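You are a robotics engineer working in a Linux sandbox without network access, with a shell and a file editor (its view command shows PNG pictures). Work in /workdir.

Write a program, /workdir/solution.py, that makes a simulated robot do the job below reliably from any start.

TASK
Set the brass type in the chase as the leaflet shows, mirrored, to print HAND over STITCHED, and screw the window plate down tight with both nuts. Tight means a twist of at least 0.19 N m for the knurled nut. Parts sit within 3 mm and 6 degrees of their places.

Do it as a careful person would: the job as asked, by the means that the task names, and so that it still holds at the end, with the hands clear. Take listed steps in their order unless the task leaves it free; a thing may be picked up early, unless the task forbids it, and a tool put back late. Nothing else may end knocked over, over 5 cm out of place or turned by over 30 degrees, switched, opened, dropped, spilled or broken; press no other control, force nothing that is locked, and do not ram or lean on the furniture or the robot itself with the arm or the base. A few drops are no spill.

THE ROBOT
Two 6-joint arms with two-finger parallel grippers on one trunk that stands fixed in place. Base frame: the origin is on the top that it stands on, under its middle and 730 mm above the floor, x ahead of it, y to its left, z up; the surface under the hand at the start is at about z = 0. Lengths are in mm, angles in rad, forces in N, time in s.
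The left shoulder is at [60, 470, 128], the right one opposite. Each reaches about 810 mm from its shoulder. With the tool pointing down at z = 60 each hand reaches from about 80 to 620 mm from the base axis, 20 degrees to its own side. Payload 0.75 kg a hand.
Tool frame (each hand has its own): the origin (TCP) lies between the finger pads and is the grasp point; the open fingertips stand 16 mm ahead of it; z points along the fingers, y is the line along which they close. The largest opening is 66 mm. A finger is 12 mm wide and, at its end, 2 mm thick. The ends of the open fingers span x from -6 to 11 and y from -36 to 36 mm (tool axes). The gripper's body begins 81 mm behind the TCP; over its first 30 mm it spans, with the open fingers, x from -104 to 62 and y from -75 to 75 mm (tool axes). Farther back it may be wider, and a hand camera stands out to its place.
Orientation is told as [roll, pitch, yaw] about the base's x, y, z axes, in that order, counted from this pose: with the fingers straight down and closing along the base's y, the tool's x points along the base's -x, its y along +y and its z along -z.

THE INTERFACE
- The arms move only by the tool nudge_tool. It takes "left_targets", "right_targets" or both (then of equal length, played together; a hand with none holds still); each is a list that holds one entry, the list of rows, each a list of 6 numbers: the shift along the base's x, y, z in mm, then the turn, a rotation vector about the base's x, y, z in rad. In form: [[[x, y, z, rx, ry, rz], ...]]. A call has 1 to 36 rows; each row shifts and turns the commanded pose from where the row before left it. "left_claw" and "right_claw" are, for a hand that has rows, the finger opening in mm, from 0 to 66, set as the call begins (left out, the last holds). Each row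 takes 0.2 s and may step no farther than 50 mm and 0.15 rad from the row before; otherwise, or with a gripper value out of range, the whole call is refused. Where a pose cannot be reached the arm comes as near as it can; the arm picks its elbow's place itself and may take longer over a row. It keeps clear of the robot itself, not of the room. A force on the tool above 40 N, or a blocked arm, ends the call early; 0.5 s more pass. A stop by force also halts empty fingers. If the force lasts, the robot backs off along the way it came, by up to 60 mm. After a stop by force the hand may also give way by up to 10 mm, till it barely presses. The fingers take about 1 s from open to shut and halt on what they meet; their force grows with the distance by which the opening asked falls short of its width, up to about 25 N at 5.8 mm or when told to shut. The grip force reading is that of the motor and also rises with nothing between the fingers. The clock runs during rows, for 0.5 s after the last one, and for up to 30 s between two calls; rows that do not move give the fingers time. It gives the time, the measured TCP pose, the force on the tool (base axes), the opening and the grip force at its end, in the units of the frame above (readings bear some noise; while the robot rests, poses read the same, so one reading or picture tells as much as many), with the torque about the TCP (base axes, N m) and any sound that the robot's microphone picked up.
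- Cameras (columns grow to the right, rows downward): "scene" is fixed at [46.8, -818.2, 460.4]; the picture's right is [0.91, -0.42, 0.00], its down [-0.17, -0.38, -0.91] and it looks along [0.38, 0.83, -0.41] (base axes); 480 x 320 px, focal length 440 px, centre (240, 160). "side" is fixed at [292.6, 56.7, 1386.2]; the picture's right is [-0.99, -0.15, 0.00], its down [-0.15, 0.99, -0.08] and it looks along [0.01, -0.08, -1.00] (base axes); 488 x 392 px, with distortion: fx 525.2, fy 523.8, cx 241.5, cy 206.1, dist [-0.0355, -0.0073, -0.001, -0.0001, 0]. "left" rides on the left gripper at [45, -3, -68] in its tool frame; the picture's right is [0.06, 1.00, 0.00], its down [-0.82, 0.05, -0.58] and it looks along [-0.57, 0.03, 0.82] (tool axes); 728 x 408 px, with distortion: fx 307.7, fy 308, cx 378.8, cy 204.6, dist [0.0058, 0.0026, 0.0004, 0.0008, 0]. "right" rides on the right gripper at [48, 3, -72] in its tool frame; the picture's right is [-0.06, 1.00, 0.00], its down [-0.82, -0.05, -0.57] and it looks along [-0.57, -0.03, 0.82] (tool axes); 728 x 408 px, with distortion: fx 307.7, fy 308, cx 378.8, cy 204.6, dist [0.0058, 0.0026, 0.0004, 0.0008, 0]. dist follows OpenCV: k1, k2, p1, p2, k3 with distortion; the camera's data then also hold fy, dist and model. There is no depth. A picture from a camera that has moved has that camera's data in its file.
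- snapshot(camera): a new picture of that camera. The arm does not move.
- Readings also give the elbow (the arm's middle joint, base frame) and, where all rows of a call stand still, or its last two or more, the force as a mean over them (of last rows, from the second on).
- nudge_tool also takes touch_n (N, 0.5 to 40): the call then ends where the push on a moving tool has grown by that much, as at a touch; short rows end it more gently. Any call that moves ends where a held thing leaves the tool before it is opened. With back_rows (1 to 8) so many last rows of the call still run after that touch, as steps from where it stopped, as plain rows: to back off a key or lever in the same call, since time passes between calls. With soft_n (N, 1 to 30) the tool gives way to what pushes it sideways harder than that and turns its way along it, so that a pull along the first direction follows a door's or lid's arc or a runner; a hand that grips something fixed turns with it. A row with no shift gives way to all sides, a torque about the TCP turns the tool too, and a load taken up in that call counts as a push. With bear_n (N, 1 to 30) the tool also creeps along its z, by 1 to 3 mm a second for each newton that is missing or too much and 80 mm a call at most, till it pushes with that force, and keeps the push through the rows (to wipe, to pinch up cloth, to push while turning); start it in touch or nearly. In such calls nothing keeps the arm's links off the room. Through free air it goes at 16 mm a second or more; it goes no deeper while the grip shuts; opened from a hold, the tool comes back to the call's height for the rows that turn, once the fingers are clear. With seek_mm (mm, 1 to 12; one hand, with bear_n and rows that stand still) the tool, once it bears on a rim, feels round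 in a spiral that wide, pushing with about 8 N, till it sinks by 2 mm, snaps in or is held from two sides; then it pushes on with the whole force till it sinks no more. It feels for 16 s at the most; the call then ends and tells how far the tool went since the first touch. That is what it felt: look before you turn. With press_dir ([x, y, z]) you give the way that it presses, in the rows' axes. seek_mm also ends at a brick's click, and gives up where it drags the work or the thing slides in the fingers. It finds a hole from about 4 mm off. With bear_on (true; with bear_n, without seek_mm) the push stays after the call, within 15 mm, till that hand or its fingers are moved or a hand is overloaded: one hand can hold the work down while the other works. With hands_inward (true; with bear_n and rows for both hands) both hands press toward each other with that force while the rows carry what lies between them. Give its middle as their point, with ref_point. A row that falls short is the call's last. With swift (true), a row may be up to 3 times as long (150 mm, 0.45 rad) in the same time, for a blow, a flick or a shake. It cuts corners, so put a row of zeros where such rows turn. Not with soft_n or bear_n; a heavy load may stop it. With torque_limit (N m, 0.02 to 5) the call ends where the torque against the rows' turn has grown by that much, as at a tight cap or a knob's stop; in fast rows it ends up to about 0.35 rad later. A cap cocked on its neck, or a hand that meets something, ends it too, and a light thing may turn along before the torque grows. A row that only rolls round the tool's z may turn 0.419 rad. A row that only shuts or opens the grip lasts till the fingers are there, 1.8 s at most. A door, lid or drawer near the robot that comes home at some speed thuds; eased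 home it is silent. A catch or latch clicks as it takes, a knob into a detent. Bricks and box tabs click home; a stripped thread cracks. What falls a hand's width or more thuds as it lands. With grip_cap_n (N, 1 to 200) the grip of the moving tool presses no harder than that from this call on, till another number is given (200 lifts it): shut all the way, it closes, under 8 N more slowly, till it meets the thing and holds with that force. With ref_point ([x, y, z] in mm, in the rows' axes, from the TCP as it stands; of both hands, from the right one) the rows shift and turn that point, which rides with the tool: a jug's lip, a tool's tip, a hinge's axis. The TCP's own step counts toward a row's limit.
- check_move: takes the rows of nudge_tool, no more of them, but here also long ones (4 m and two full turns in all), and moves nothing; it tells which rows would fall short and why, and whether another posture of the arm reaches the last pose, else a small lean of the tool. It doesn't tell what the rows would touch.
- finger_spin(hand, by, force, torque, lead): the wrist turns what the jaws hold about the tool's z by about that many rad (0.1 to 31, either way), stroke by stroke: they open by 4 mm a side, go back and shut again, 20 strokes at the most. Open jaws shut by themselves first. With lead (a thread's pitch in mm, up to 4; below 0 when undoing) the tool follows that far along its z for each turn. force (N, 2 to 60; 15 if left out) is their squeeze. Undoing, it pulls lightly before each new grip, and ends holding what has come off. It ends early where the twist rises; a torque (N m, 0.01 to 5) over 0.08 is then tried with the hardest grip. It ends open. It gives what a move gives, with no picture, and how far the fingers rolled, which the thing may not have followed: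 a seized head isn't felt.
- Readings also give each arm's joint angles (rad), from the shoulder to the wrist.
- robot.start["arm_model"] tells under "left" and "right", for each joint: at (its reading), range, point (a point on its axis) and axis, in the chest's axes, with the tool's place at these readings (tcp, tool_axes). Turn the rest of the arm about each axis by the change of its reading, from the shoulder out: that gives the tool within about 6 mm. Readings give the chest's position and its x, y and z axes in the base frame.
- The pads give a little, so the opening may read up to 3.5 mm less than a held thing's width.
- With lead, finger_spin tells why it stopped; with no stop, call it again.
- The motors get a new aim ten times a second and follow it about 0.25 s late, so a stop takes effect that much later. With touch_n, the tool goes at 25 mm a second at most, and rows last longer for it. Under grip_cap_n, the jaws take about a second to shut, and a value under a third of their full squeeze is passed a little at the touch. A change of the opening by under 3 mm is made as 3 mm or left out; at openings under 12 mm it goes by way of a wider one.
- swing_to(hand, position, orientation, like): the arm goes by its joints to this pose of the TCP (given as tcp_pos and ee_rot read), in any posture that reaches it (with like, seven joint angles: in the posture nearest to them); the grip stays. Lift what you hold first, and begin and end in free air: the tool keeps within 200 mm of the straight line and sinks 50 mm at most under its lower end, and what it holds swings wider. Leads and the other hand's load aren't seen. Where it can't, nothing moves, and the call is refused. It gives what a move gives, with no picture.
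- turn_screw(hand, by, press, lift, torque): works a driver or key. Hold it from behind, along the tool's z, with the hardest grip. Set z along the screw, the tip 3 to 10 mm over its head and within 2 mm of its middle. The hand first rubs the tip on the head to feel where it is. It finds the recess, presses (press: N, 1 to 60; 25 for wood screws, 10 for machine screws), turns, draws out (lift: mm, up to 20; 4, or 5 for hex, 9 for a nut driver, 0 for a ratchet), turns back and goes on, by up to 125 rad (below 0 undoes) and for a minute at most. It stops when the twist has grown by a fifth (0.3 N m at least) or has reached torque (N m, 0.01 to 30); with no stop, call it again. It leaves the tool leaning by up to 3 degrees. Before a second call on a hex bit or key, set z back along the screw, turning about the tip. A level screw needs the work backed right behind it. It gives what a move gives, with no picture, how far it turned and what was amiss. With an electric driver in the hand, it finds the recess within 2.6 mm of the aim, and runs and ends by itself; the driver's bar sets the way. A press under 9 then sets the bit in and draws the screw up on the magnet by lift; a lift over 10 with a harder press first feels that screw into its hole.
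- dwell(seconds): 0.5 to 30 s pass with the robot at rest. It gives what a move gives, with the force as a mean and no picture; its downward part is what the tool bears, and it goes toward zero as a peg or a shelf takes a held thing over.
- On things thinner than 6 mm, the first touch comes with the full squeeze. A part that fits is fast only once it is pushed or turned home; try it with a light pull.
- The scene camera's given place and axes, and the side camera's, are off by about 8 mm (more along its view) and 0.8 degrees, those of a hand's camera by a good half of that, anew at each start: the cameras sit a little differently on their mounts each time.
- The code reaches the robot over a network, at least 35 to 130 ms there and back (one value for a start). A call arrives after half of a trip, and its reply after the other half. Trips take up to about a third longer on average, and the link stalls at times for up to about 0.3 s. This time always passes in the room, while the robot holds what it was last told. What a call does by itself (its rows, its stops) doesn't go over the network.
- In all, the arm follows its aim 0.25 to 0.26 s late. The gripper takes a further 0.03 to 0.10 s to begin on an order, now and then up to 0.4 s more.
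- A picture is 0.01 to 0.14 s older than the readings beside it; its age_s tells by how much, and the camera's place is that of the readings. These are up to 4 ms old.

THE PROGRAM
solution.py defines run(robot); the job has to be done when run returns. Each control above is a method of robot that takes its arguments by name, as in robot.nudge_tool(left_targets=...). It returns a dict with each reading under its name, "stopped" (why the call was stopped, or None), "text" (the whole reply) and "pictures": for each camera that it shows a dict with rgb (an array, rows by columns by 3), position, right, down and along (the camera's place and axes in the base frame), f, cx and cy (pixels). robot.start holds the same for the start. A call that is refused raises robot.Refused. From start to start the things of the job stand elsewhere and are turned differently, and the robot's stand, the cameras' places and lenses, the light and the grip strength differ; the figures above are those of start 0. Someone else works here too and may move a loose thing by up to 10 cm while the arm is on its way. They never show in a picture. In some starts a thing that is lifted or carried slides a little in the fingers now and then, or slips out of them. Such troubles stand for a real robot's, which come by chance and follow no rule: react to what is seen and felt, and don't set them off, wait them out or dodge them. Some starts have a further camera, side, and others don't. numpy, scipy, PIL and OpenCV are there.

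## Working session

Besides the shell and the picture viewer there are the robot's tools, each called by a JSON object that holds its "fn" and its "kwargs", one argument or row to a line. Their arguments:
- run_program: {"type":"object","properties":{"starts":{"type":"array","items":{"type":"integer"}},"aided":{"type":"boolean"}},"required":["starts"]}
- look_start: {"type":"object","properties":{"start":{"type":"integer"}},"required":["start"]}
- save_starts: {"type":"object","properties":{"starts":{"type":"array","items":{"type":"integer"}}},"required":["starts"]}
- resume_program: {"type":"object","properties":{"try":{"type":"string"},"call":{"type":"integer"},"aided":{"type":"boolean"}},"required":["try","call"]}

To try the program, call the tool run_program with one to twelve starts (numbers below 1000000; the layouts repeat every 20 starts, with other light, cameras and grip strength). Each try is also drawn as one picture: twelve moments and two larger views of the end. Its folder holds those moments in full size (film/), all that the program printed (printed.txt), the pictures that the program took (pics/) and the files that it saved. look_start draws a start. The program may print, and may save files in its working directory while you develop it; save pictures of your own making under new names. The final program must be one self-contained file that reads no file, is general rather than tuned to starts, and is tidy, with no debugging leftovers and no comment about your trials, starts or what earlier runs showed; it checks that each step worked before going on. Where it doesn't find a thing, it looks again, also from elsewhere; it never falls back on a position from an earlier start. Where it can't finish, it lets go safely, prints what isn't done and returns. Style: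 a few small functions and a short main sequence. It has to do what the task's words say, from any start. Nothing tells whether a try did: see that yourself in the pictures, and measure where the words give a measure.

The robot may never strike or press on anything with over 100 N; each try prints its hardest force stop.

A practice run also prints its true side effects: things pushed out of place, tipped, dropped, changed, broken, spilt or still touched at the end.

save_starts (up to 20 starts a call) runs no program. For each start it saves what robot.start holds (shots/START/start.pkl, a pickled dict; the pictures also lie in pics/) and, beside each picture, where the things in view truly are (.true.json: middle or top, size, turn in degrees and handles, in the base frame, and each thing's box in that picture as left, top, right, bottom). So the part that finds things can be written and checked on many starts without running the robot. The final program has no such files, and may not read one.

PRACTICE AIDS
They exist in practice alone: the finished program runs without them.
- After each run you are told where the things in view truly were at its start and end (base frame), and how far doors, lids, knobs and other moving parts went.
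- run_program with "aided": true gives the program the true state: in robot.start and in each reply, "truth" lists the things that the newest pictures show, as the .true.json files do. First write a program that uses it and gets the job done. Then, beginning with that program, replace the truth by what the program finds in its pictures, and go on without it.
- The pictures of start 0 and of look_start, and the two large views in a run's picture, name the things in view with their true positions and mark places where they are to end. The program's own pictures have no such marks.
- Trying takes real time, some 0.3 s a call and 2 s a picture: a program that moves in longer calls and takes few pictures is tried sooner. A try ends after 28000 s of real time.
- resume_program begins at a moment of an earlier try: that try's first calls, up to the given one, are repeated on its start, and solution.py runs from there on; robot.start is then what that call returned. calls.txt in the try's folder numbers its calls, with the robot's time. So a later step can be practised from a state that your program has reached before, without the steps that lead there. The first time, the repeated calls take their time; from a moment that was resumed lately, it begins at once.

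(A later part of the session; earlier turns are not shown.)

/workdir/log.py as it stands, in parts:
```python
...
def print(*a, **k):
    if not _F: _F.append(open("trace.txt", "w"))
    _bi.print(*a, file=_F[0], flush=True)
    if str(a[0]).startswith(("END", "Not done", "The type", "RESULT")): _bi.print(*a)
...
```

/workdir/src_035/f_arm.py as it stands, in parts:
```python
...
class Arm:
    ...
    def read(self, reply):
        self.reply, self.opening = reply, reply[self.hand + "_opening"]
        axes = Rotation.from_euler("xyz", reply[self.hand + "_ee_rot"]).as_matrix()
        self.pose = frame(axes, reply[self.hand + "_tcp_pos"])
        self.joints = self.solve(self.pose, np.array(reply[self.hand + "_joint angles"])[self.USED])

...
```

View /workdir/view/a.png

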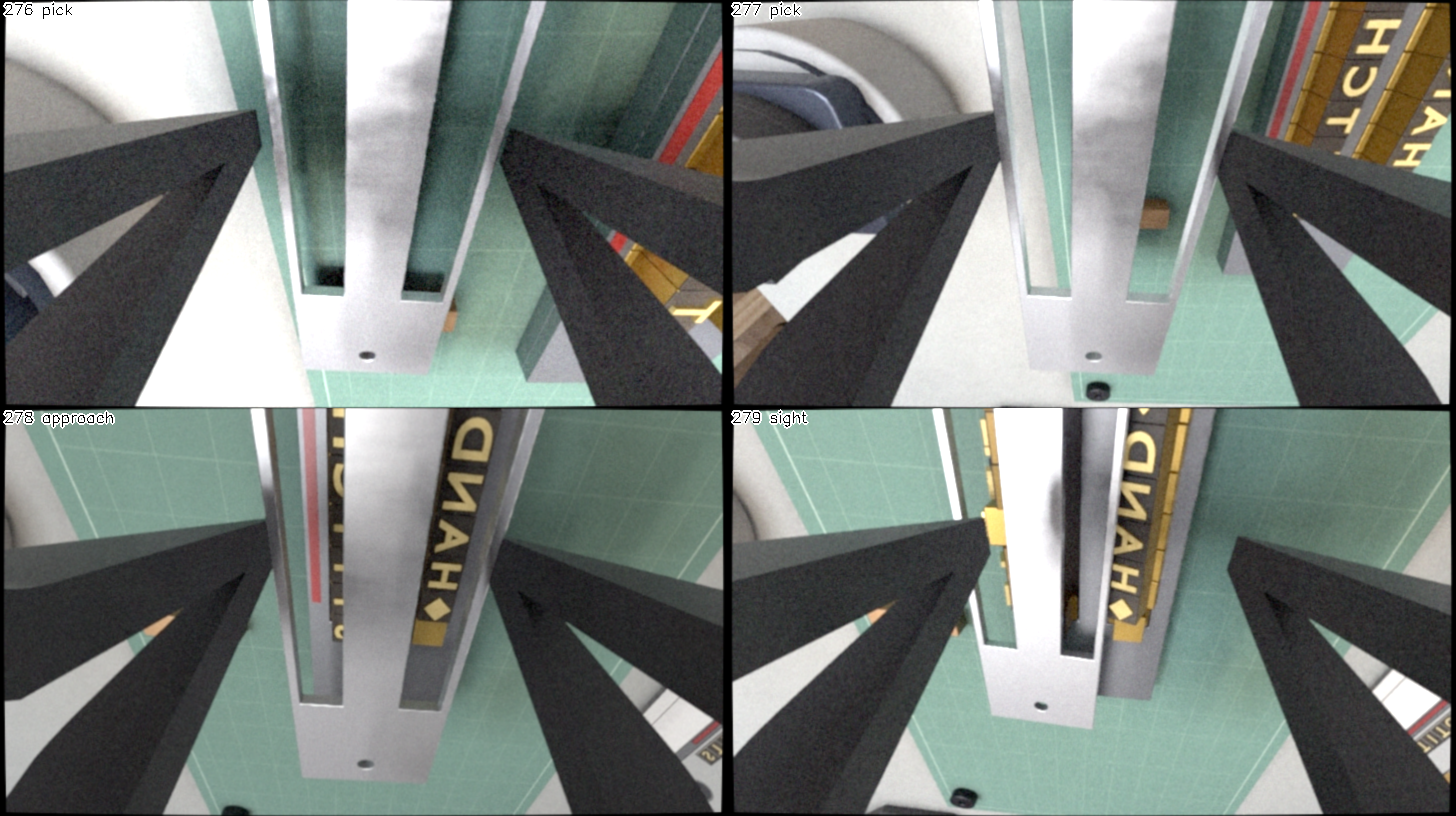

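```bash
cd /workdir && cat > sl.py <<'E'
from dev import *
import re,sys
for d in sorted(sum((glob.glob('runs/%s_start*'%r) for r in sys.argv[1:]),[])):
    try: T=open(d+'/trace.txt').read().split('\n')
    except Exception: continue
    cur='';picks=0;out=[]
    for i,l in enumerate(T):
        if l.startswith('=='): cur=l.split('  ')[0]
        if l.startswith('   held'): picks+=1
        if 'TROUBLE' in l and ('left the tool' in l or 'not in the fingers' in l) and not any('NUT v' in m or 'TIGHTEN' in m for m in T[i-2:i]):
            nxt=[m for m in T[i+1:i+4] if 'sight' in m][:1]
            out.append('   %s | prev: %s | %s | %s'%(cur,T[i-1].strip()[:44],l[11:32],nxt and nxt[0][8:90]))
    print(d[5:],'picks',picks,'slips',len(out)); print('\n'.join(out)) if out else None
E
./py sl.py 030 033 035
```

```text
030_start0 picks 21 slips 1
   == nut 17 | prev: pick right cost 0.34 direct 1 lean None op 4 | stopped in row 5 (rig | v220 nut [237 -30  22  11] 0.99 -> nut [237 -30  22   7] 0.98
030_start1 picks 23 slips 2
   == H 2 | prev: pick right cost 0.19 direct 1 lean None op 2 | stopped in row 5 (rig | v44 H [294 215  21  82] 0.88 -> H [293 216  26 -97] 0.92
   == plate 16 | prev: held v186 op 57.5 off [ 0.  -0.1  0.7 -0.4 - | stopped in row 3 (lef | v187 plate [290  -8  16 -89] 0.00 -> None
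030_start10 picks 13 slips 2
   == A 3 | prev: held v57 op 9.9 off [ 0.   0.  -0.4  0.6  0. | stopped in row 1 (lef | v58 A [ 240  356   25 -164] 0.00 -> _~-0.2 [252 327  20  10] 0.83
   == * 6 | prev: held v109 op 12.9 off [ 1.4  0.   0.4 -0.1 - | stopped in row 4 (rig | v111 * [341  19  25 -60] 0.00 -> * [340  10  26 128] 0.96
030_start12 picks 23 slips 0
030_start13 picks 22 slips 0
030_start15 picks 16 slips 0
030_start16 picks 5 slips 0
030_start19 picks 21 slips 0
030_start2 picks 24 slips 1
   == N 4 | prev: held v61 op 14.1 off [ 0.7 -0.   4.2 -0.5 -0 | stopped in row 1 (rig | v62 ?~0.0 [197 422   5 113] 0.89 -> ?~-0.0 [ 199  418    8 -108] 0.92
030_start5 picks 21 slips 0
030_start7 picks 16 slips 0
030_start9 picks 22 slips 2
   == H 2 | prev: held v44 op 13.0 off [-1.4 -0.  -1.1 -0.3  0 | stopped in row 5 (lef | v45 H [254 289  25 -13] 0.92 -> H [255 285  24 168] 0.96
   == N 4 | prev: held v67 op 13.0 off [ 0.1  0.  -1.2 -0.3 -0 | stopped in row 27 (ri | v68 ?~0.0 [342 216  18  44] 0.95 -> ?~-0.0 [ 338  213   18 -145] 0.89
033_start10 picks 20 slips 0
033_start11 picks 46 slips 5
   == A 3 | prev: held v53 op 13.0 off [ 0.3 -0.  -1.7 -0.5  0 | stopped in row 8 (lef | v54 ?~-0.2 [331 363  -4 174] 0.93 -> ?~-0.2 [332 382   6 174] 0.91
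   == D 5 | prev: pick left skew 0.0 cost 0.08 direct 1 lean N | stopped in row 5 (lef | v129 D [381  75  27 162] 0.79 -> D [384  72  26 162] 0.90
   == _ 7 | prev: held v160 op 18.8 off [-2.   0.  -1.3 -0.7 - | stopped in row 13 (ri | v161 _ [312 -89  25 112] 0.00 -> _~-0.0 [364 -74  22 -32] 0.92
   == plate 16 | prev: pick left skew 0.0 cost 0.02 direct 1 lean N | stopped in row 5 (lef | v274 plate [143 -21  16 -88] 0.00 -> plate [156 -14  31 -93] 0.85
   == nut 17 | prev: pick right skew 0.0 cost 1.32 direct 1 lean  | stopped in row 5 (rig | v380 nut~0.0 [ 330 -160   21   16] 0.96 -> nut~0.0 [ 321 -155   26  110] 0.86
033_start12 picks 28 slips 0
033_start13 picks 28 slips 0
033_start14 picks 37 slips 0
033_start15 picks 22 slips 0
033_start16 picks 28 slips 3
   == A 3 | prev: pick left skew 0.0 cost 0.79 direct 1 lean N | stopped in row 5 (lef | v53 ?~-1.0 [521 314  12 -92] 0.70 -> None
   == * 6 | prev: held v102 op 13.0 off [-0.1 -0.1  0.   0.  - | stopped in row 7 (rig | v103 * [ 458   14   25 -126] 0.00 -> None
   == T 11 | prev: pick right skew 0.0 cost 0.71 direct 1 lean  | stopped in row 5 (rig | v187 ?~-1.0 [518 232   9  81] 0.66 -> C [473 227  10 -83] 0.83
033_start17 picks 28 slips 4
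   == * 1 | prev: pick right skew 0.0 cost 0.17 direct 1 lean  | stopped in row 4 (rig | v31 * [ 327 -294   22  -42] 0.93 -> * [ 328 -295   26  -42] 0.94
   == * 6 | prev: held v95 op 13.8 off [ 0.   0.2 -1.   0.6  0 | stopped in row 4 (rig | v96 ? [ 164  -82   25 -155] 0.00 -> _~-0.2 [ 151 -123   21   19] 0.86
   == nut 17 | prev: pick right skew 0.0 cost 0.37 direct 1 lean  | stopped in row 5 (rig | v207 nut [62 84  8  3] 1.02 -> nut [74 97  5  2] 0.97
   == nut 17 | prev: held v214 op 24.9 off [ 1.  -0.1 -2.3  0.6   | stopped in row 7 (lef | v215 nut [241 -48  15   1] 0.00 -> None
033_start2 picks 28 slips 1
   == nut 18 | prev: held v275 op 22.6 off [-1.2 -0.  -1.2 -0.4 - | stopped in row 1 (lef | v276 nut [334 113  15   1] 0.00 -> nut [336 110  19   2] 1.00
033_start3 picks 22 slips 0
033_start5 picks 25 slips 0
033_start7 picks 37 slips 1
   == N 4 | prev: pick right skew 0.0 cost 0.43 direct 1 lean  | stopped in row 5 (rig | v98 N [373 -88  25 104] 0.00 -> ?~-0.1 [337 -94  27 -75] 0.82
035_start14 picks 24 slips 0
035_start15 picks 21 slips 0
035_start16 picks 28 slips 1
   == plate 16 | prev: FIND CHASE | stopped in row 5 (lef | v263 plate [ 410  142   16 -108] 0.00 -> None
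035_start18 picks 19 slips 0
035_start27 picks 34 slips 1
   == nut 17 | prev: TROUBLE stopped in row 2 (left hand): the fo | stopped in row 5 (lef | v251 nut [250 -48  15   2] 0.00 -> nut~0.9 [249 -55  40 176] 0.91
035_start31 picks 26 slips 0
035_start32 picks 25 slips 0
035_start33 picks 34 slips 2
   == * 1 | prev: held v32 op 12.9 off [ 0.9  0.2 -0.9 -0.7 -0 | stopped in row 8 (rig | v33 ?~-1.0 [ 297 -318   15  -13] 0.97 -> ?~-1.0 [ 284 -336    8  -12] 0.97
   == D 15 | prev: held v248 op 12.9 off [-0.3 -0.1  2.6 -0.1   | stopped in row 23 (le | v249 D [286 171  25  52] 0.00 -> _~-0.0 [271 229  39 129] 0.73
035_start4 picks 27 slips 0
035_start5 picks 28 slips 0
035_start6 picks 23 slips 0
035_start8 picks 26 slips 4
   == S 8 | prev: pick right skew 0.0 cost 3.74 direct 0 lean  | stopped in row 5 (rig | v118 S [362 -47  25  46] 0.00 -> ?~-0.2 [380 -64  23  34] 0.91
   == T 9 | prev: held v151 op 14.0 off [ 2.6 -0.   4.1 -0.2   | stopped in row 1 (rig | v152 T [ 373 -271   26 -156] 0.91 -> T [ 375 -271   23 -156] 0.90
   == H 13 | prev: pick left skew 0.0 cost 0.05 direct 1 lean N | stopped in row 4 (lef | v233 H [231 294  25  33] 0.00 -> ?~-0.2 [ 210  317   20 -144] 0.88
   == plate 16 | prev: v278 [ 2.3 -5.9 43.4 -0.7  1.2  0.1] q 0.39  | stopped in row 3 (lef | v279 plate [254  26  16 -93] 0.00 -> None
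```

```bash
cd /workdir && wc -l src/*.py && cat src/f_arm.py src/g_bench.py
```

```text
   89 src/a_geom.py
   79 src/b_shapes.py
  119 src/c_parts.py
  156 src/d_view.py
  191 src/e_find.py
  206 src/f_arm.py
  169 src/g_bench.py
  204 src/h_plan.py
  186 src/i_move.py
   71 src/j_set.py
  144 src/k_clamp.py
  107 src/w_main.py
 1721 total


# ---------------------------------------------------------------- the arms

TRAVEL = 110  # the height at which the hands move about
FULL = 200  # the cap that leaves the grip its full force


class Arm:
    """One arm. Its poses are the hand's: level when the fingers point down, x away from the camera, z up."""

    USED = [0, 1, 3, 4, 5, 6]

    def __init__(self, robot, hand):
        self.robot, self.hand, self.side = robot, hand, 1 if hand == "left" else -1
        model = robot.start["arm_model"][hand]
        chest = frame(np.transpose(robot.start["chest axes"]), robot.start["chest position"])
        self.at, self.ranges = np.array(model["at"])[self.USED], np.array(model["range"])[self.USED]
        self.points = apply(chest, model["point"])[self.USED]
        self.axes = unit(np.array(model["axis"])[self.USED] @ chest[:3, :3].T)
        self.home = chest @ frame(rot(rotvec(np.transpose(model["tool_axes"]))), model["tcp"]) @ turn(Y * PI)
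        self.read(robot.start)
        self.mount = self.given_mount = inv(self.pose) @ camera_pose(robot.start["pictures"][hand])
        self.aim, self.plan, self.way, self.held = self.pose, self.joints, np.zeros(6), None

    def read(self, reply):
        self.reply, self.opening = reply, reply[self.hand + "_opening"]
        axes = Rotation.from_euler("xyz", reply[self.hand + "_ee_rot"]).as_matrix()
        self.pose = frame(axes, reply[self.hand + "_tcp_pos"])
        self.joints = self.solve(self.pose, np.array(reply[self.hand + "_joint angles"])[self.USED])

    def forward(self, joints):
        """The hand's pose at these joint angles, and its Jacobian."""
        pose, axes, points = np.eye(4), [], []
        for axis, point, angle in zip(self.axes, self.points, joints - self.at):
            axes.append(pose[:3, :3] @ axis)
            points.append(apply(pose, point))
            spin = rot(axis * angle)
            pose = pose @ frame(spin, point - spin @ point)
        pose = pose @ self.home
        return pose, np.c_[np.cross(axes, pose[:3, 3] - points), axes].T

    def solve(self, pose, near=None):
        """Joint angles for the pose: close to those given, or else with the elbow up and the wrist unwound."""
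        if near is None:
            out = pose[:2, 3] + 200 * pose[:2, 2] - self.points[0, :2]
            bearing, first = (np.arctan2(v[1], v[0]) for v in (out, self.home[:2, 3] - self.points[0, :2]))
            near = np.array([self.at[0] + (bearing - first) * self.axes[0, 2], 0.3, 1.2, 0, 1.6, 0])
            reached, jacobian = self.forward(near)
            near[5] = wrap(heading(pose) - heading(reached)) * np.sign(jacobian[5, 5])
        joints, weights = np.array(near, float), np.array([1, 1, 1, 200, 200, 200])
        for _ in range(30):
            reached, jacobian = self.forward(joints)
            error, jacobian = between(reached, pose) * weights, jacobian * weights[:, None]
            if norm(error) < 0.002:
                break
            step = np.linalg.solve(jacobian.T @ jacobian + (4 + 120 * min(norm(error), 40)) * np.eye(6), jacobian.T @ error)
            joints += step * min(1, 0.4 / abs(step).max())
        return joints

    def winding(self, pose=None):
        """The last joint's angle, now or at a pose, counted anticlockwise about the hand's z."""
        return (self.joints if pose is None else self.solve(pose))[5] * np.sign(self.axes[5] @ self.home[:3, 2])

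    def strain(self, poses):
        """How awkward each pose is for the arm: 0 if it is easy, without end if it is near a joint's limit."""
        upper, fore, hand = norm(np.diff([*self.points[[1, 2, 4]], self.home[:3, 3]], axis=0))
        wrist = poses[..., :3, 3] + hand * poses[..., :3, 2] - self.points[1]
        bend = np.arccos(np.clip((norm(wrist) ** 2 - upper ** 2 - fore ** 2) / (2 * upper * fore), -1, 1))
        slope = (np.arcsin(unit(wrist)[..., 2]) - bend / 2)[..., None]
        forearm = np.einsum("...i,...ij", unit(wrist * (1, 1, 0)) * np.cos(slope) + Z * np.sin(slope), poses[..., :3, :3])
        roll, pitch = abs(np.arctan2(forearm[..., 1], forearm[..., 0])), np.arccos(-forearm[..., 2])
        easy = (bend > 0.3) & (bend < 2.7) & (slope[..., 0] + bend > 0.27) & (pitch < 2.1) & (roll < 2.8)
        return np.where(easy, 0.6 * np.maximum(0.75 - bend, 0) + np.maximum(bend - 2.3, 0) + 0.02 * roll ** 2, np.inf)

    def reaches(self, *goals):
        """Whether the hand gets to these poses without meeting the robot; None while the other arm is in the way."""
        if min(norm(apply(goals[-1], [0 * Z, 150 * Z])[:, :2] - post).min() for post in (self.points[1, :2], 0)) > 260:
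            return True
        poses = [self.aim, *[self.forward(joints)[0] for joints in self.route(self.joints, goals[0], 45)][3::4], *goals]
        rows = [between(a, b).tolist() for a, b in zip(poses, poses[1:])]
        text = self.robot.check_move(**{self.hand + "_targets": [rows]})["text"]
        short = text.split("(")[0].replace(",", " ").split()
        return None if "other arm" in text else all(str(len(rows) - k) not in short for k in range(len(goals)))

    def lag(self, joints, way):
        """How far friction and weight leave each joint behind its aim when it moves that way."""
        reach = abs(self.forward(joints)[1][2, 1])
        return np.where(way > 0, [4, 0, 3, 3, 4, 4], [-3, -0.095 * reach, -17, -3, -5, -4]) / 1000

    def route(self, joints, goal, pace):
        """Joint angles along a straight line to the goal, the wrist turning the way that it has room for."""
        start, end = self.forward(joints)[0], self.solve(goal)
        count = int(max(norm(goal[:3, 3] - start[:3, 3]) / pace, abs(end - joints)[3:].max() / 0.14)) + 1
        for share in np.arange(1, count + 1) / count:
            blend = joints + share * (end - joints)
            place = start[:3, 3] + share * (goal[:3, 3] - start[:3, 3])
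            yield self.solve(frame(self.forward(blend)[0][:3, :3], place), blend)

    def push(self, *goals, pace=10, opening=None):
        """Go on from the last goal, whether or not something has held the hand back."""
        lag, aims = self.solve(self.aim, self.plan) - self.plan, []
        for goal in goals:
            for joints in list(self.route(self.plan, goal, pace)):
                step = joints - self.plan
                way = np.where(abs(step) > 0.001, np.sign(step), self.way)
                fresh = (way != self.way) | (abs(step) > 0.02)
                lag = np.where(fresh, self.lag(joints, way), lag)
                if not aims and (fresh & (abs(step) < 0.02))[1:3].any():
                    aims.append(self.forward(self.plan + lag)[0])
                aims.append(self.forward(joints + lag)[0])
                self.plan, self.way = joints, way
        self.send(aims, opening)

    def go(self, *goals, pace=45, opening=None):
        """Move through free air from where the hand is."""
        if norm(between(self.aim, self.pose)[3:]) > 0.35:
            self.swing(self.rest(self.joints), self.joints)
        self.plan = self.joints
        self.push(*goals, pace=pace, opening=opening)

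    def travel(self, goal, opening=None):
        """Go over the top of everything, and make the aim known again if the arm has fallen short."""
        high = [shift(z=TRAVEL - pose[2, 3]) @ pose for pose in (self.pose, goal) if pose[2, 3] < TRAVEL - 15]
        self.go(*(high if norm(goal[:2, 3] - self.pose[:2, 3]) > 20 else []), goal, goal, opening=opening)
        if norm(between(self.pose, goal) * [1, 1, 1, 200, 200, 200]) > 20:
            self.swing(goal)

    def pressed(self):
        """Whether the hand feels more than its joints' friction."""
        force = self.reply[self.hand + "_wrist_force"]
        return force[2] > 10 or norm(force) > 22

    def settle(self, goal, within=1.0, tries=4):
        for _ in range(tries):
            if self.pressed() or norm(between(self.pose, goal) * [1, 1, 0.6, 40, 40, 70]) < within:
                break
            self.go(goal)

    def take_up_sag(self, goal):
        """Shift the aim by what the resting hand has drifted from the goal."""
        sag = goal[:3, 3] - self.pose[:3, 3]
        if norm(sag) > 2:
            self.send([shift(*sag) @ self.aim] * 2)

    def rest(self, joints, lowering=0.5):
        """The aim that leaves the joints at these angles, with no urge to creep."""
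        return self.forward(joints + lowering * self.lag(joints, 1) + (1 - lowering) * self.lag(joints, -1))[0]

    def relax(self, goal=None, lowering=0.5, opening=None):
        """Aim at where the hand is, or at a goal close by, so that it presses on nothing."""
        self.plan, self.way = self.joints if goal is None else self.solve(goal, self.joints), np.zeros(6)
        self.send([self.rest(self.plan, lowering)] * (1 if opening is None else 2), opening)

    def send(self, aims, opening=None, **options):
        rows = []
        for aim in aims:
            step = between(self.aim, aim)
            count = int(max(norm(step[:3]) / 49, norm(step[3:]) / 0.148)) + 1
            rows += [(step / count).tolist()] * count
            self.aim = aim
        claw = {} if opening is None else {self.hand + "_claw": min(opening, 66)}
        for first in range(0, len(rows), 36):
            self.read(self.robot.nudge_tool(**{self.hand + "_targets": [rows[first:first + 36]]}, **claw, **options))
            if self.reply["stopped"]:
                self.aim = self.pose
                raise Trouble(self.reply["stopped"])
        if "out of reach" in self.reply["text"]:
            self.swing(self.rest(self.joints), self.joints)

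    def grip(self, opening, **options):
        self.send([self.aim] * 2, opening, **options)

    def roll(self, angle, pace=0.41, **options):
        """Turn the last joint alone; why it was stopped, if it was."""
        count = int(abs(angle) / pace) + 1
        rows = [[0, 0, 0, *(self.aim[:3, 2] * angle / count).tolist()]] * count
        self.read(self.robot.nudge_tool(**{self.hand + "_targets": [rows]}, **options))
        self.aim, stopped = self.aim @ turn(Z * angle), self.reply["stopped"]
        if stopped:
            self.aim = self.pose
            self.swing(self.rest(self.joints), self.joints)
        return stopped or ""

    def swing(self, goal, near=None):
        """Go by the joints, which also makes the aim known again."""
        angles, joints = Rotation.from_matrix(goal[:3, :3]).as_euler("xyz").tolist(), self.solve(goal, near)
        like = np.insert(joints, 2, 0).tolist()
        self.read(self.robot.swing_to(hand=self.hand, position=goal[:3, 3].tolist(), orientation=angles, like=like))
        self.plan, self.way, self.aim = joints, np.zeros(6), goal

    def view(self, picture):
        return View(picture, camera_pose(picture) @ inv(self.given_mount), self.mount)

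    def look(self):
        return self.view(self.robot.snapshot(camera=self.hand)["pictures"][self.hand]).hide_fingers(self.opening)

    def park(self):
        self.swing(upright(230, 380 * self.side, 250, 0))

    def calibrate(self):
        """Find where the camera truly sits, from the start's picture and from the parking place."""
        first = find_mount(self.view(self.robot.start["pictures"][self.hand]), self.opening)
        self.park()
        second = find_mount(self.view(self.robot.snapshot(camera=self.hand)["pictures"][self.hand]), self.opening)
        self.mount = max(first, second, key=lambda result: result[1])[0]


# ---------------------------------------------------------------- the bench

MAT = 15.0
SPOTS = grid(np.arange(120, 521, 20), np.arange(-400, 401, 20), [MAT])
DISC = np.array([point for point in grid(np.arange(-36, 37, 9), np.arange(-36, 37, 9), [0]) if norm(point) < 38])


class Bench:
    """The two arms, and what is known of the things before them."""

    def __init__(self, robot):
        self.arms = [Arm(robot, hand) for hand in HANDS]
        self.arm, self.chase, self.taken, self.count, self.surveys = None, None, None, 0, 0
        self.things, self.failed, self.troubles = [], [], 0
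        self.on_stud, self.strokes, self.twists = False, 0, []
        self.free, self.green = np.zeros(len(SPOTS), bool), np.zeros(len(SPOTS), bool)

    def use(self, arm):
        if self.arm not in (None, arm):
            self.arm.travel(shift(z=max(0, 160 - self.arm.pose[2, 3])) @ self.arm.pose)
            self.arm.park()
        self.arm = arm

    def viewpoints(self):
        """Arms and poses from which the whole table shows; they differ from one survey to the next."""
        back, aside, height = [(0, 0, 220), (40, 40, 170), (15, -25, 190)][self.surveys % 3]
        self.surveys += 1
        rows = [(130, 0.3), (170 + back, 0), (255 + back, 0), (340 + back, 0), (400, -0.15)]
        return [(arm, shift(x, arm.side * y, height) @ turn(Y * pitch)) for arm in self.arms
                for y, order in ((320 + aside, 1), (135 + aside, -1)) for x, pitch in rows[::order]]

    def pictures(self, viewpoints):
        for arm, pose in viewpoints:
            self.use(arm)
            arm.travel(pose, None if arm.held else 66)
            yield arm.look()

    def survey(self):
        """Look at everything afresh."""
        views = list(self.pictures(self.viewpoints()))
        chase, share = find_flat(views, CHASES[self.count])
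        if share < 0.55:
            raise Trouble("the chase was not found")
        self.chase, self.things = chase, []
        for view in views:
            self.note_room(view)
        for view in views:
            self.note_things(view)
        if self.count <= len(TYPE):
            plate, share = find_flat(views, SHAPES[PLATE])
            self.things += [Thing(PLATE, plate, share)] * bool(share > 0.5)

    def note_room(self, view):
        """Note where the mat is, and where it is bare."""
        seen = view.mat(SPOTS[:, None] + DISC)
        near = norm(SPOTS - view.eye) < 2 * (view.eye[2] - MAT)
        covered, bare = (seen < 0).sum(1) > 1, (seen > 0).mean(1) > 0.8
        self.free = np.where(near & (covered | bare), ~covered, self.free)
        self.green |= near & (view.mat(SPOTS) > 0) & ((seen > 0).mean(1) > 0.3)

    def far_edge(self, y=0, width=150):
        return SPOTS[self.green & (abs(SPOTS[:, 1] - y) < width), 0].max(initial=0)

    def behind_mat(self, point):
        """Whether the point lies beyond the mat's far edge, where the leaflet stands."""
        return point[0] > self.far_edge(np.clip(point[1], -150, 150), 50) + 45 + 0.2 * max(0, abs(point[1]) - 150)

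    def note_things(self, view, around=None):
        """Add the loose things in the picture to those known. Around the given point they replace the old ones."""
        chase, margin = self.chase, 45
        if view.shows(view.project(apply(chase, grid([-100, -50, 0, 50, 100], [-30, 30], [0])))).any():
            pose, share, count = locate(view, CHASES[self.count], chase, 33)
            if share > 0.55 and count > 100:
                chase, margin = pose, 0

        def loose(point):
            mounted = [seat[:3, 3] for name, seat in zip(PARTS[:self.count], SEATS) if name != PLATE]
            return not self.behind_mat(point) and all(norm((apply(inv(chase), point) - place)[:2]) > 10 + margin
                                                      for place in mounted)

        def wanted(point):
            return loose(point) and (around is None or norm(point[:2] - around[:2]) < 120)

        blocks = find_blocks(view, wanted) if self.count < len(TYPE) else []
        seen = [thing for thing in blocks + find_nuts(view, wanted) if loose(middle_of(thing))]
        seen = seen if around is None else list(map(above_table, seen))
        unmatched = [thing for thing in self.things if thing.name != PLATE]
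        for thing in sorted(seen, key=lambda new: min([apart(new, old) for old in unmatched], default=0)):
            old = min(unmatched, key=lambda old: apart(thing, old), default=None)
            if old is not None and apart(thing, old) < 45:
                unmatched = [other for other in unmatched if other is not old]
                if around is None and worth(old) > worth(thing):
                    continue
                self.forget(old)
            self.things.append(thing)
        if around is not None:
            self.forget(*[old for old in unmatched if self.in_plain_sight(old, view)
                          and norm(middle_of(old)[:2] - around[:2]) < 100])
            self.chase = chase if norm(chase[:2, 3] - self.chase[:2, 3]) > 20 else self.chase
        return seen

    @staticmethod
    def in_plain_sight(thing, view):
        return view.shows(view.project(middle_of(thing) + DISC * 0.7)).all()

    def forget(self, *things):
        self.things = [thing for thing in self.things if not any(thing is other for other in things)]

    def views_near(self, point):
        """Pictures from all viewpoints, beginning with those nearest to the point."""
        return self.pictures(sorted(self.viewpoints(), key=lambda viewpoint: (
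            viewpoint[0].side * point[1] < 0, norm(viewpoint[1][:2, 3] - point[:2]))))

    def find_chase(self):
        holder = self.arm
        for view in self.views_near(self.chase[:3, 3]):
            pose, share = find_flat([view], CHASES[self.count])
            if share > 0.6 and view.shows(view.project(apply(pose, grid([-110, 0, 110], [-30, 30], [0])))).mean() > 0.6:
                self.chase = pose
                break
        self.use(holder)

    def search_for(self, names, near):
        """Look around, beginning where the thing was last known, till one with any of these names shows."""
        if PLATE in names:
            return self.survey()
        for view in self.views_near(near):
            self.note_room(view)
            self.note_things(view)
            if any(thing.name in names and thing.quality > 0.77 for thing in self.things):
                return

    def under(self, thing):
        """The chase as a body in a picture, if the thing is at the seat that comes next."""
        near = norm(thing.pose[:2, 3] - (self.chase @ SEATS[self.count])[:2, 3]) < 12
        return [(CHASES[self.count], self.chase)] * int(near)

    def obstacles(self, thing):
        """Boxes that the hand keeps clear of when it goes for the thing: the pose and half the size of each."""
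        posts = [(0, 0, 43, 38), (0, 0, 22, 110)]  # the robot's mast and the bases of its arms: place, radius, height
        posts += [(*arm.points[1, :2], *size) for arm in self.arms for size in ((100, 13), (62, 160))]
        boxes = [(upright(x, y, 0, k * PI / 4), (r, 0.41 * r, height)) for x, y, r, height in posts for k in range(4)]
        leaflet = upright(self.far_edge() + 33, 0, 0, -PI / 2) @ turn(X * 1.06) @ shift(0, 150, -40)
        boxes += [(leaflet, (225, 160, 40)), (self.chase @ shift(z=-8), (118, 38, 8))]
        boxes += [(self.chase @ seat @ shift(z=12), (7.5, 7, 12)) for seat in SEATS[:min(self.count, len(TYPE))]]
        boxes += [(self.chase @ shift(x, 0, 6), (3, 3, 7)) for x in (-STUD, STUD)]
        for other in self.things:
            if other.name == PLATE != thing.name or norm(middle_of(other)[:2] - middle_of(thing)[:2]) > 10:
                size = {NUT: (13, 13, 4.5), PLATE: (113, 29, 2)}.get(other.name, (7.2, 9, 12))
                boxes.append((frame(other.pose[:3, :3], middle_of(other)), size))
        return boxes


def above_table(thing):
    """The thing drawn nearer along the line of sight, if it seems to lie deeper than the table's top."""
    ray = thing.view.eye - middle_of(thing)
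    return thing._replace(pose=shift(*ray / ray[2] * max(0, -3 - corners(thing)[:, 2].min())) @ thing.pose)


def apart(a, b):
    """How unlikely it is that two sightings are of the same thing."""
    return norm(middle_of(a)[:2] - middle_of(b)[:2]) + 29 * (a.name != b.name)


def worth(thing):
    """How far a sighting is to be trusted."""
    return thing.quality - (norm(middle_of(thing) - thing.view.eye) / 2000 if thing.view else 0.3)
```

```bash
cd /workdir && cat src/i_move.py src/j_set.py
```

```text
# ---------------------------------------------------------------- taking and putting down

def refit(view, thing, reach, others=(), least=0.5):
    """The thing as it shows in a new picture, if it is within reach of where it was."""
    shape, free = SHAPES[thing.name], 0.001 if thing.name == NUT else 0.1
    if thing.name == PLATE:
        pose, share, count = locate(view, shape, thing.pose, reach, others)
    else:
        others = () if thing.name == NUT else others
        guess = search(view, shape, thing.pose, (reach, reach, min(reach / 2, 9)), 1.5, others=others)[0]
        pose, share, count = fit(view, shape, guess, [8, 8, 8, .04, .04, free], others, axes=guess[:3, :3])
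    return Thing(thing.name, pose, share, view) if share >= least - 0.1 * (thing.name == NUT) and count >= 30 else None


def sight(bench, hint, grip):
    """Look at a known thing from just above; what really lies there, if anything."""
    bench.use(grip.arm)
    bench.failed.append(grip.thing.pose @ grip.hold)
    grip.arm.travel(lookout(grip), max(grip.opening, 50))
    view, place = grip.arm.look(), middle_of(hint)
    bench.note_room(view)
    seen = [thing for thing in bench.note_things(view, place) if norm(middle_of(thing)[:2] - place[:2]) < 60]
    bench.forget(hint)
    like = [thing for thing in seen if could_be(thing, hint.name) or hint.name == UNREAD != NUT != thing.name]
    stood = on_rim(hint) and hint.view is None and not any(map(stands, like))  # put there, so it only seems to lean
    if hint.name == PLATE or bench.under(hint) and (hint.name == NUT or all(apart(thing, hint) > 12 for thing in like)):
        faint = refit(view, hint, {PLATE: 36, NUT: 18}.get(hint.name, 9), bench.under(hint))
    elif stood or all(norm(middle_of(thing)[:2] - place[:2]) > 30 for thing in seen) and (hint.name == NUT or not stands(hint)):
        faint = refit(view, hint, 24, least=0.5 if stood else 0.6)
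    else:
        faint = None
    thing = above_table(faint) if faint else min(like, key=lambda thing: apart(thing, hint), default=None)
    if thing:
        bench.failed.pop()
        bench.forget(*[other for other in like if apart(other, thing) < 12])
        if on_rim(thing) and thing.pose[:3, 2] @ hint.pose[:3, 2] < 0:
            thing = turned_over(thing)  # its faces look alike
        thing = thing._replace(view=None, quality=1) if stood else thing
        bench.things.append(thing)
    return thing


def could_be(thing, name):
    """Whether it is the part of that name, or a block whose face does not show."""
    return thing.name == name or name in [*TYPE, UNREAD] and thing.name in (BLANK, UNREAD) and (
        thing.name == UNREAD or not stands(thing))


def close_in(bench, thing, name):
    """Look at a known thing from where it is best taken; the grip for it, if it could be the named part."""
    for looks in range(6):
        grip = choose_grip(bench, thing, 0.3 * looks ** 2)
        if grip and looks and poised(bench, grip):
            return grip
        if grip and grip.arm is not bench.arm:
            bench.use(grip.arm)
            grip = grip if reachable(grip) else choose_grip(bench, thing)
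        if not grip and looks < 2:  # it may prove to be within reach when seen from nearby
            nearer = shift(*30 * unit(np.r_[(350, 0) - middle_of(thing)[:2], 0]))
            grip = choose_grip(bench, thing._replace(pose=nearer @ thing.pose, view=None))
        thing = sight(bench, thing, grip) if grip else bench.forget(thing)
        if not (thing and could_be(thing, name)):
            return None


def find(bench, name):
    """Bring a hand over a thing that could be the named part, searching if none is known; the grip for it."""
    searches, last = 0, (bench.chase @ SEATS[bench.count])[:3, 3]
    for _ in range(20):
        hint = max((thing for thing in bench.things if could_be(thing, name)), default=None, key=lambda thing: (
            worth(thing) + 0.1 * stands(thing) + 0.2 * (thing.name == name) + len(bench.under(thing))
            - norm(middle_of(thing) - (bench.chase @ SEATS[bench.count])[:3, 3]) / 2000))
        if hint:
            last, grip = middle_of(hint), close_in(bench, hint, name)
            if grip:
                return grip
        elif searches < 3:
            searches += 1
            bench.search_for([name, UNREAD][:1 + (name in TYPE)], last)
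    raise Unfinished(f"the {title(name)} was not found within reach")


def pick(bench, grip):
    """Close in on the thing by sight, take it and lift it."""
    arm, thing = grip.arm, grip.thing
    bench.failed.append(thing.pose @ grip.hold)
    up, reach = 18 if corners(thing)[:, 2].min() > 8 else 25, 9
    for tries_left in range(5, -1, -1):
        goal = thing.pose @ grip.hold @ shift(z=up)
        arm.go(goal, pace=20 if reach > 5 else 9, opening=grip.opening)
        arm.settle(goal, 2 if up else 1.2, 2)
        seen = refit(arm.look(), thing._replace(pose=thing.pose @ grip.skew), reach, bench.under(thing))
        if not seen:
            raise Trouble(f"the {title(thing.name)} is not where it was")
        thing = seen._replace(pose=seen.pose @ inv(grip.skew))
        off = abs((inv(thing.pose @ grip.hold) @ arm.pose)[:3, 3])
        if (off < ((3.5, 4, 5) if arm.pressed() else (1.4, 2.5, 1.8) if tries_left else (3.5, 4, 3.5))).all():
            break
        if not tries_left or up and arm.pressed():
            raise Trouble(f"the hand does not get to the {title(thing.name)}")
        up, reach = 14 if arm.pressed() else 0 if off[1] < 3 and off[0] < 5 else min(up, 14), 4.5
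    arm.relax(opening=0)
    if arm.opening < 6:
        raise Trouble("the fingers shut on nothing")
    bench.forget(*[other for other in bench.things if other.view is grip.thing.view
                   and norm(middle_of(other) - middle_of(grip.thing)) < 5])
    centring = shift(y=-(inv(thing.pose @ grip.hold) @ arm.pose)[1, 3])
    arm.held = grip._replace(thing=thing, hold=inv(thing.pose) @ arm.pose @ centring)
    bench.taken, bench.troubles = thing, 0
    arm.go(shift(z=15) @ arm.pose, shift(z=HOVER) @ arm.pose, pace=20)
    bench.note_room(watch_held(arm))
    bench.failed.pop()


def watch_held(arm, others=()):
    """A new picture, with the hold brought up to date from it, and the held thing masked."""
    view, thing = arm.look(), arm.held.thing
    if arm.opening < 6:
        raise Trouble(f"the {title(thing.name)} is not in the fingers")
    shape, known, axes = HELD[thing.name], view.hand @ inv(arm.held.hold), view.hand[:3, :3]
    turns = {NUT: (.008, .002, .0002), PLATE: (.016, .012, .004)}.get(thing.name, (.004, .012, .004))
    spread = np.array([.5, .2, .5, *turns])
    pose, share, count = fit(view, shape, known, spread, others, (3, 2, 2), axes)
    pad, best = view.hand @ inv(PAD), 1.3 * share * count
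    for lean in (0, 0.2, -0.2, 0.45, -0.45)[:1 if thing.name in (BLANK, NUT) else 5]:
        if share > 0.65:
            break
        guess = search(view, shape, pad @ turn(Y * lean) @ inv(pad) @ known, (6, 6, 6), 1.5, others=others)[0]
        result = fit(view, shape, guess, 5 * spread, others, (4, 3, 2, 2), axes)
        aside = abs(between(known, result[0])[:3] @ axes[:, 1])
        if result[1] > 0.5 and result[1] * result[2] > best and aside < 2.5:
            (pose, share, count), best = result, result[1] * result[2]
    arm.held = arm.held._replace(thing=thing._replace(pose=pose, quality=share), hold=inv(pose) @ view.hand)
    if thing.name != PLATE:
        view.hide(view.silhouette(arm.held.thing))
    return view


def lower(arm, goal):
    """Go down to about the goal in short steps, till the held thing rests on something."""
    arm.go(goal @ shift(z=14), shift(z=14) @ goal, pace=20)
    for z in range(9, -20, -5):
        before = arm.pose[2, 3]
        arm.push(shift(z=z) @ goal, pace=3)
        if before - arm.pose[2, 3] < 2 and arm.pose[2, 3] - goal[2, 3] - z > 4:
            break


def let_go(arm, opening):
    arm.relax(lowering=0.8)
    arm.grip(opening, grip_cap_n=FULL)
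    arm.held = None
    arm.go(arm.pose @ shift(z=18), arm.pose @ shift(z=HOVER - 10), pace=14)


def put_aside(bench):
    """Put the held thing on a bare part of the mat, upright if it can be, or else back where it was taken from."""
    arm = bench.arm
    for _ in range(5):
        _, hand, rested = resting_place(bench, arm.held)
        if hand is None:
            hand, rested = bench.taken.pose @ arm.held.hold, bench.taken
        if norm(between(arm.pose, hand @ shift(z=HOVER)) * [1, 1, 1, 100, 100, 100]) < 35:
            break
        arm.travel(hand @ shift(z=HOVER))
        bench.note_room(watch_held(arm))
    lower(arm, hand)
    let_go(arm, max(arm.held.opening, arm.opening + 10))
    bench.things.append(rested._replace(quality=1))


def regain(bench):
    """After trouble: lift the hand clear, make its aim known again, and note where a lost thing should be."""
    arm = bench.arm
    bench.troubles += 1
    below = arm.pose[:3, 3] * (1, 1, 0) + Z * MAT
    if arm.held and arm.opening < 6:
        bench.things.append(Thing(arm.held.thing.name, upright(*below, heading(arm.held.thing.pose))))
        arm.held = None
    opening = None if arm.held else max(arm.opening + 10, 23)
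    arm.send([arm.aim] * 4 + [shift(z=max(20, TRAVEL - arm.pose[2, 3])) @ arm.aim], opening, grip_cap_n=FULL)
    arm.swing(arm.rest(arm.joints), arm.joints)
    if arm.joints[4] < 0.1:  # the wrist has flipped over
        arm.park()


# ---------------------------------------------------------------- setting the parts

def watch_chase(bench, reach, others=()):
    """Bring the chase's pose and the hold up to date from one picture."""
    arm, shape = bench.arm, CHASES[bench.count]
    view = watch_held(arm, [(shape, bench.chase)] * (reach < 12)) if arm.held else arm.look()
    others = [(HELD[arm.held.thing.name], arm.held.thing.pose)] if arm.held else others
    for wider in (reach, max(reach, 12), 33)[:1 + 2 * (reach < 33)]:
        pose, share, count = locate(view, shape, bench.chase, wider, others)
        agrees = wider == 33 and norm(pose[:3, 3] - bench.chase[:3, 3]) < 5
        if share > (0.42 if agrees else 0.5) and count > 60:
            bench.chase = pose
            return view
    raise ChaseLost("the chase is not where it was")


def offset(bench, seat, pose):
    """How far a pose is from the seat: along and about the seat's axes."""
    return between(np.eye(4), inv(bench.chase @ seat) @ pose)


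def over(bench, seat, x, y, z, tilt=0.0, dip=0.0, yaw=0.0):
    """The hand's pose with the held part this far from its seat, its far edge tilted down and its left end dipped."""
    return bench.chase @ seat @ upright(x, y, z, yaw) @ turn([-tilt, -dip, 0]) @ bench.arm.held.hold


def approach(bench, seat, place):
    bench.arm.travel(over(bench, seat, *place))
    watch_chase(bench, 33)


def hover(bench, seat, place, within):
    """Bring the held part to a place just over its seat, by sight."""
    arm, blocked = bench.arm, 0
    for reach in (8, 2, 2, 2, 2):
        arm.go(over(bench, seat, *place), pace=12)
        arm.settle(over(bench, seat, *place), min(within), 2)
        blocked += offset(bench, seat, arm.pose @ inv(arm.held.hold))[2] > place[2] + 7
        if blocked == 2:
            raise Trouble("something lies in the way")
        watch_chase(bench, reach)
        if (abs(offset(bench, seat, arm.held.thing.pose)[:3] - place[:3]) < within).all():
            break


def set_block(bench, seat):
    """Lower the block with one edge of its foot first, sweep it into the corner of the slot, then stand it straight."""
    arm, name = bench.arm, PARTS[bench.count]
    approach(bench, seat, (-9, -3, 46, 0.12))
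    arm.go(over(bench, seat, -9, -3, 34, 0.12), over(bench, seat, -8, -3, 18, 0.12), pace=12)
    for firm in (0, 1.5, 3):
        hover(bench, seat, (-5.5, -3, 10.5, 0.12), (2.5, 2, 4.5))
        if not fit_to_set(name, arm.held.hold, 2.5):
            break
        arm.go(over(bench, seat, -5, -3, 3, 0.12), pace=4)
        steps = [(2 + firm, -3, 2.5, 0.12), (1 + firm, -3, 0, 0.12), (1 + firm, 3 + firm, -1, 0.12), (1 + firm, 0.5, -1.5)]
        for farther in (3, 4.5, 0):
            for step in steps:
                arm.push(over(bench, seat, *step), pace=3)
            watch_chase(bench, 2)
            off = offset(bench, seat, arm.held.thing.pose)
            if off[0] > -1.3 or off[2] > 2.6:
                break
            steps = [(farther + firm, 0, -0.5)]
        if (abs(off) < (2.5, 1.5, 2.6, .06, .1, .08)).all():
            let_go(arm, 23)
            return True
        arm.go(shift(z=12) @ arm.pose, pace=6)
    return False
```

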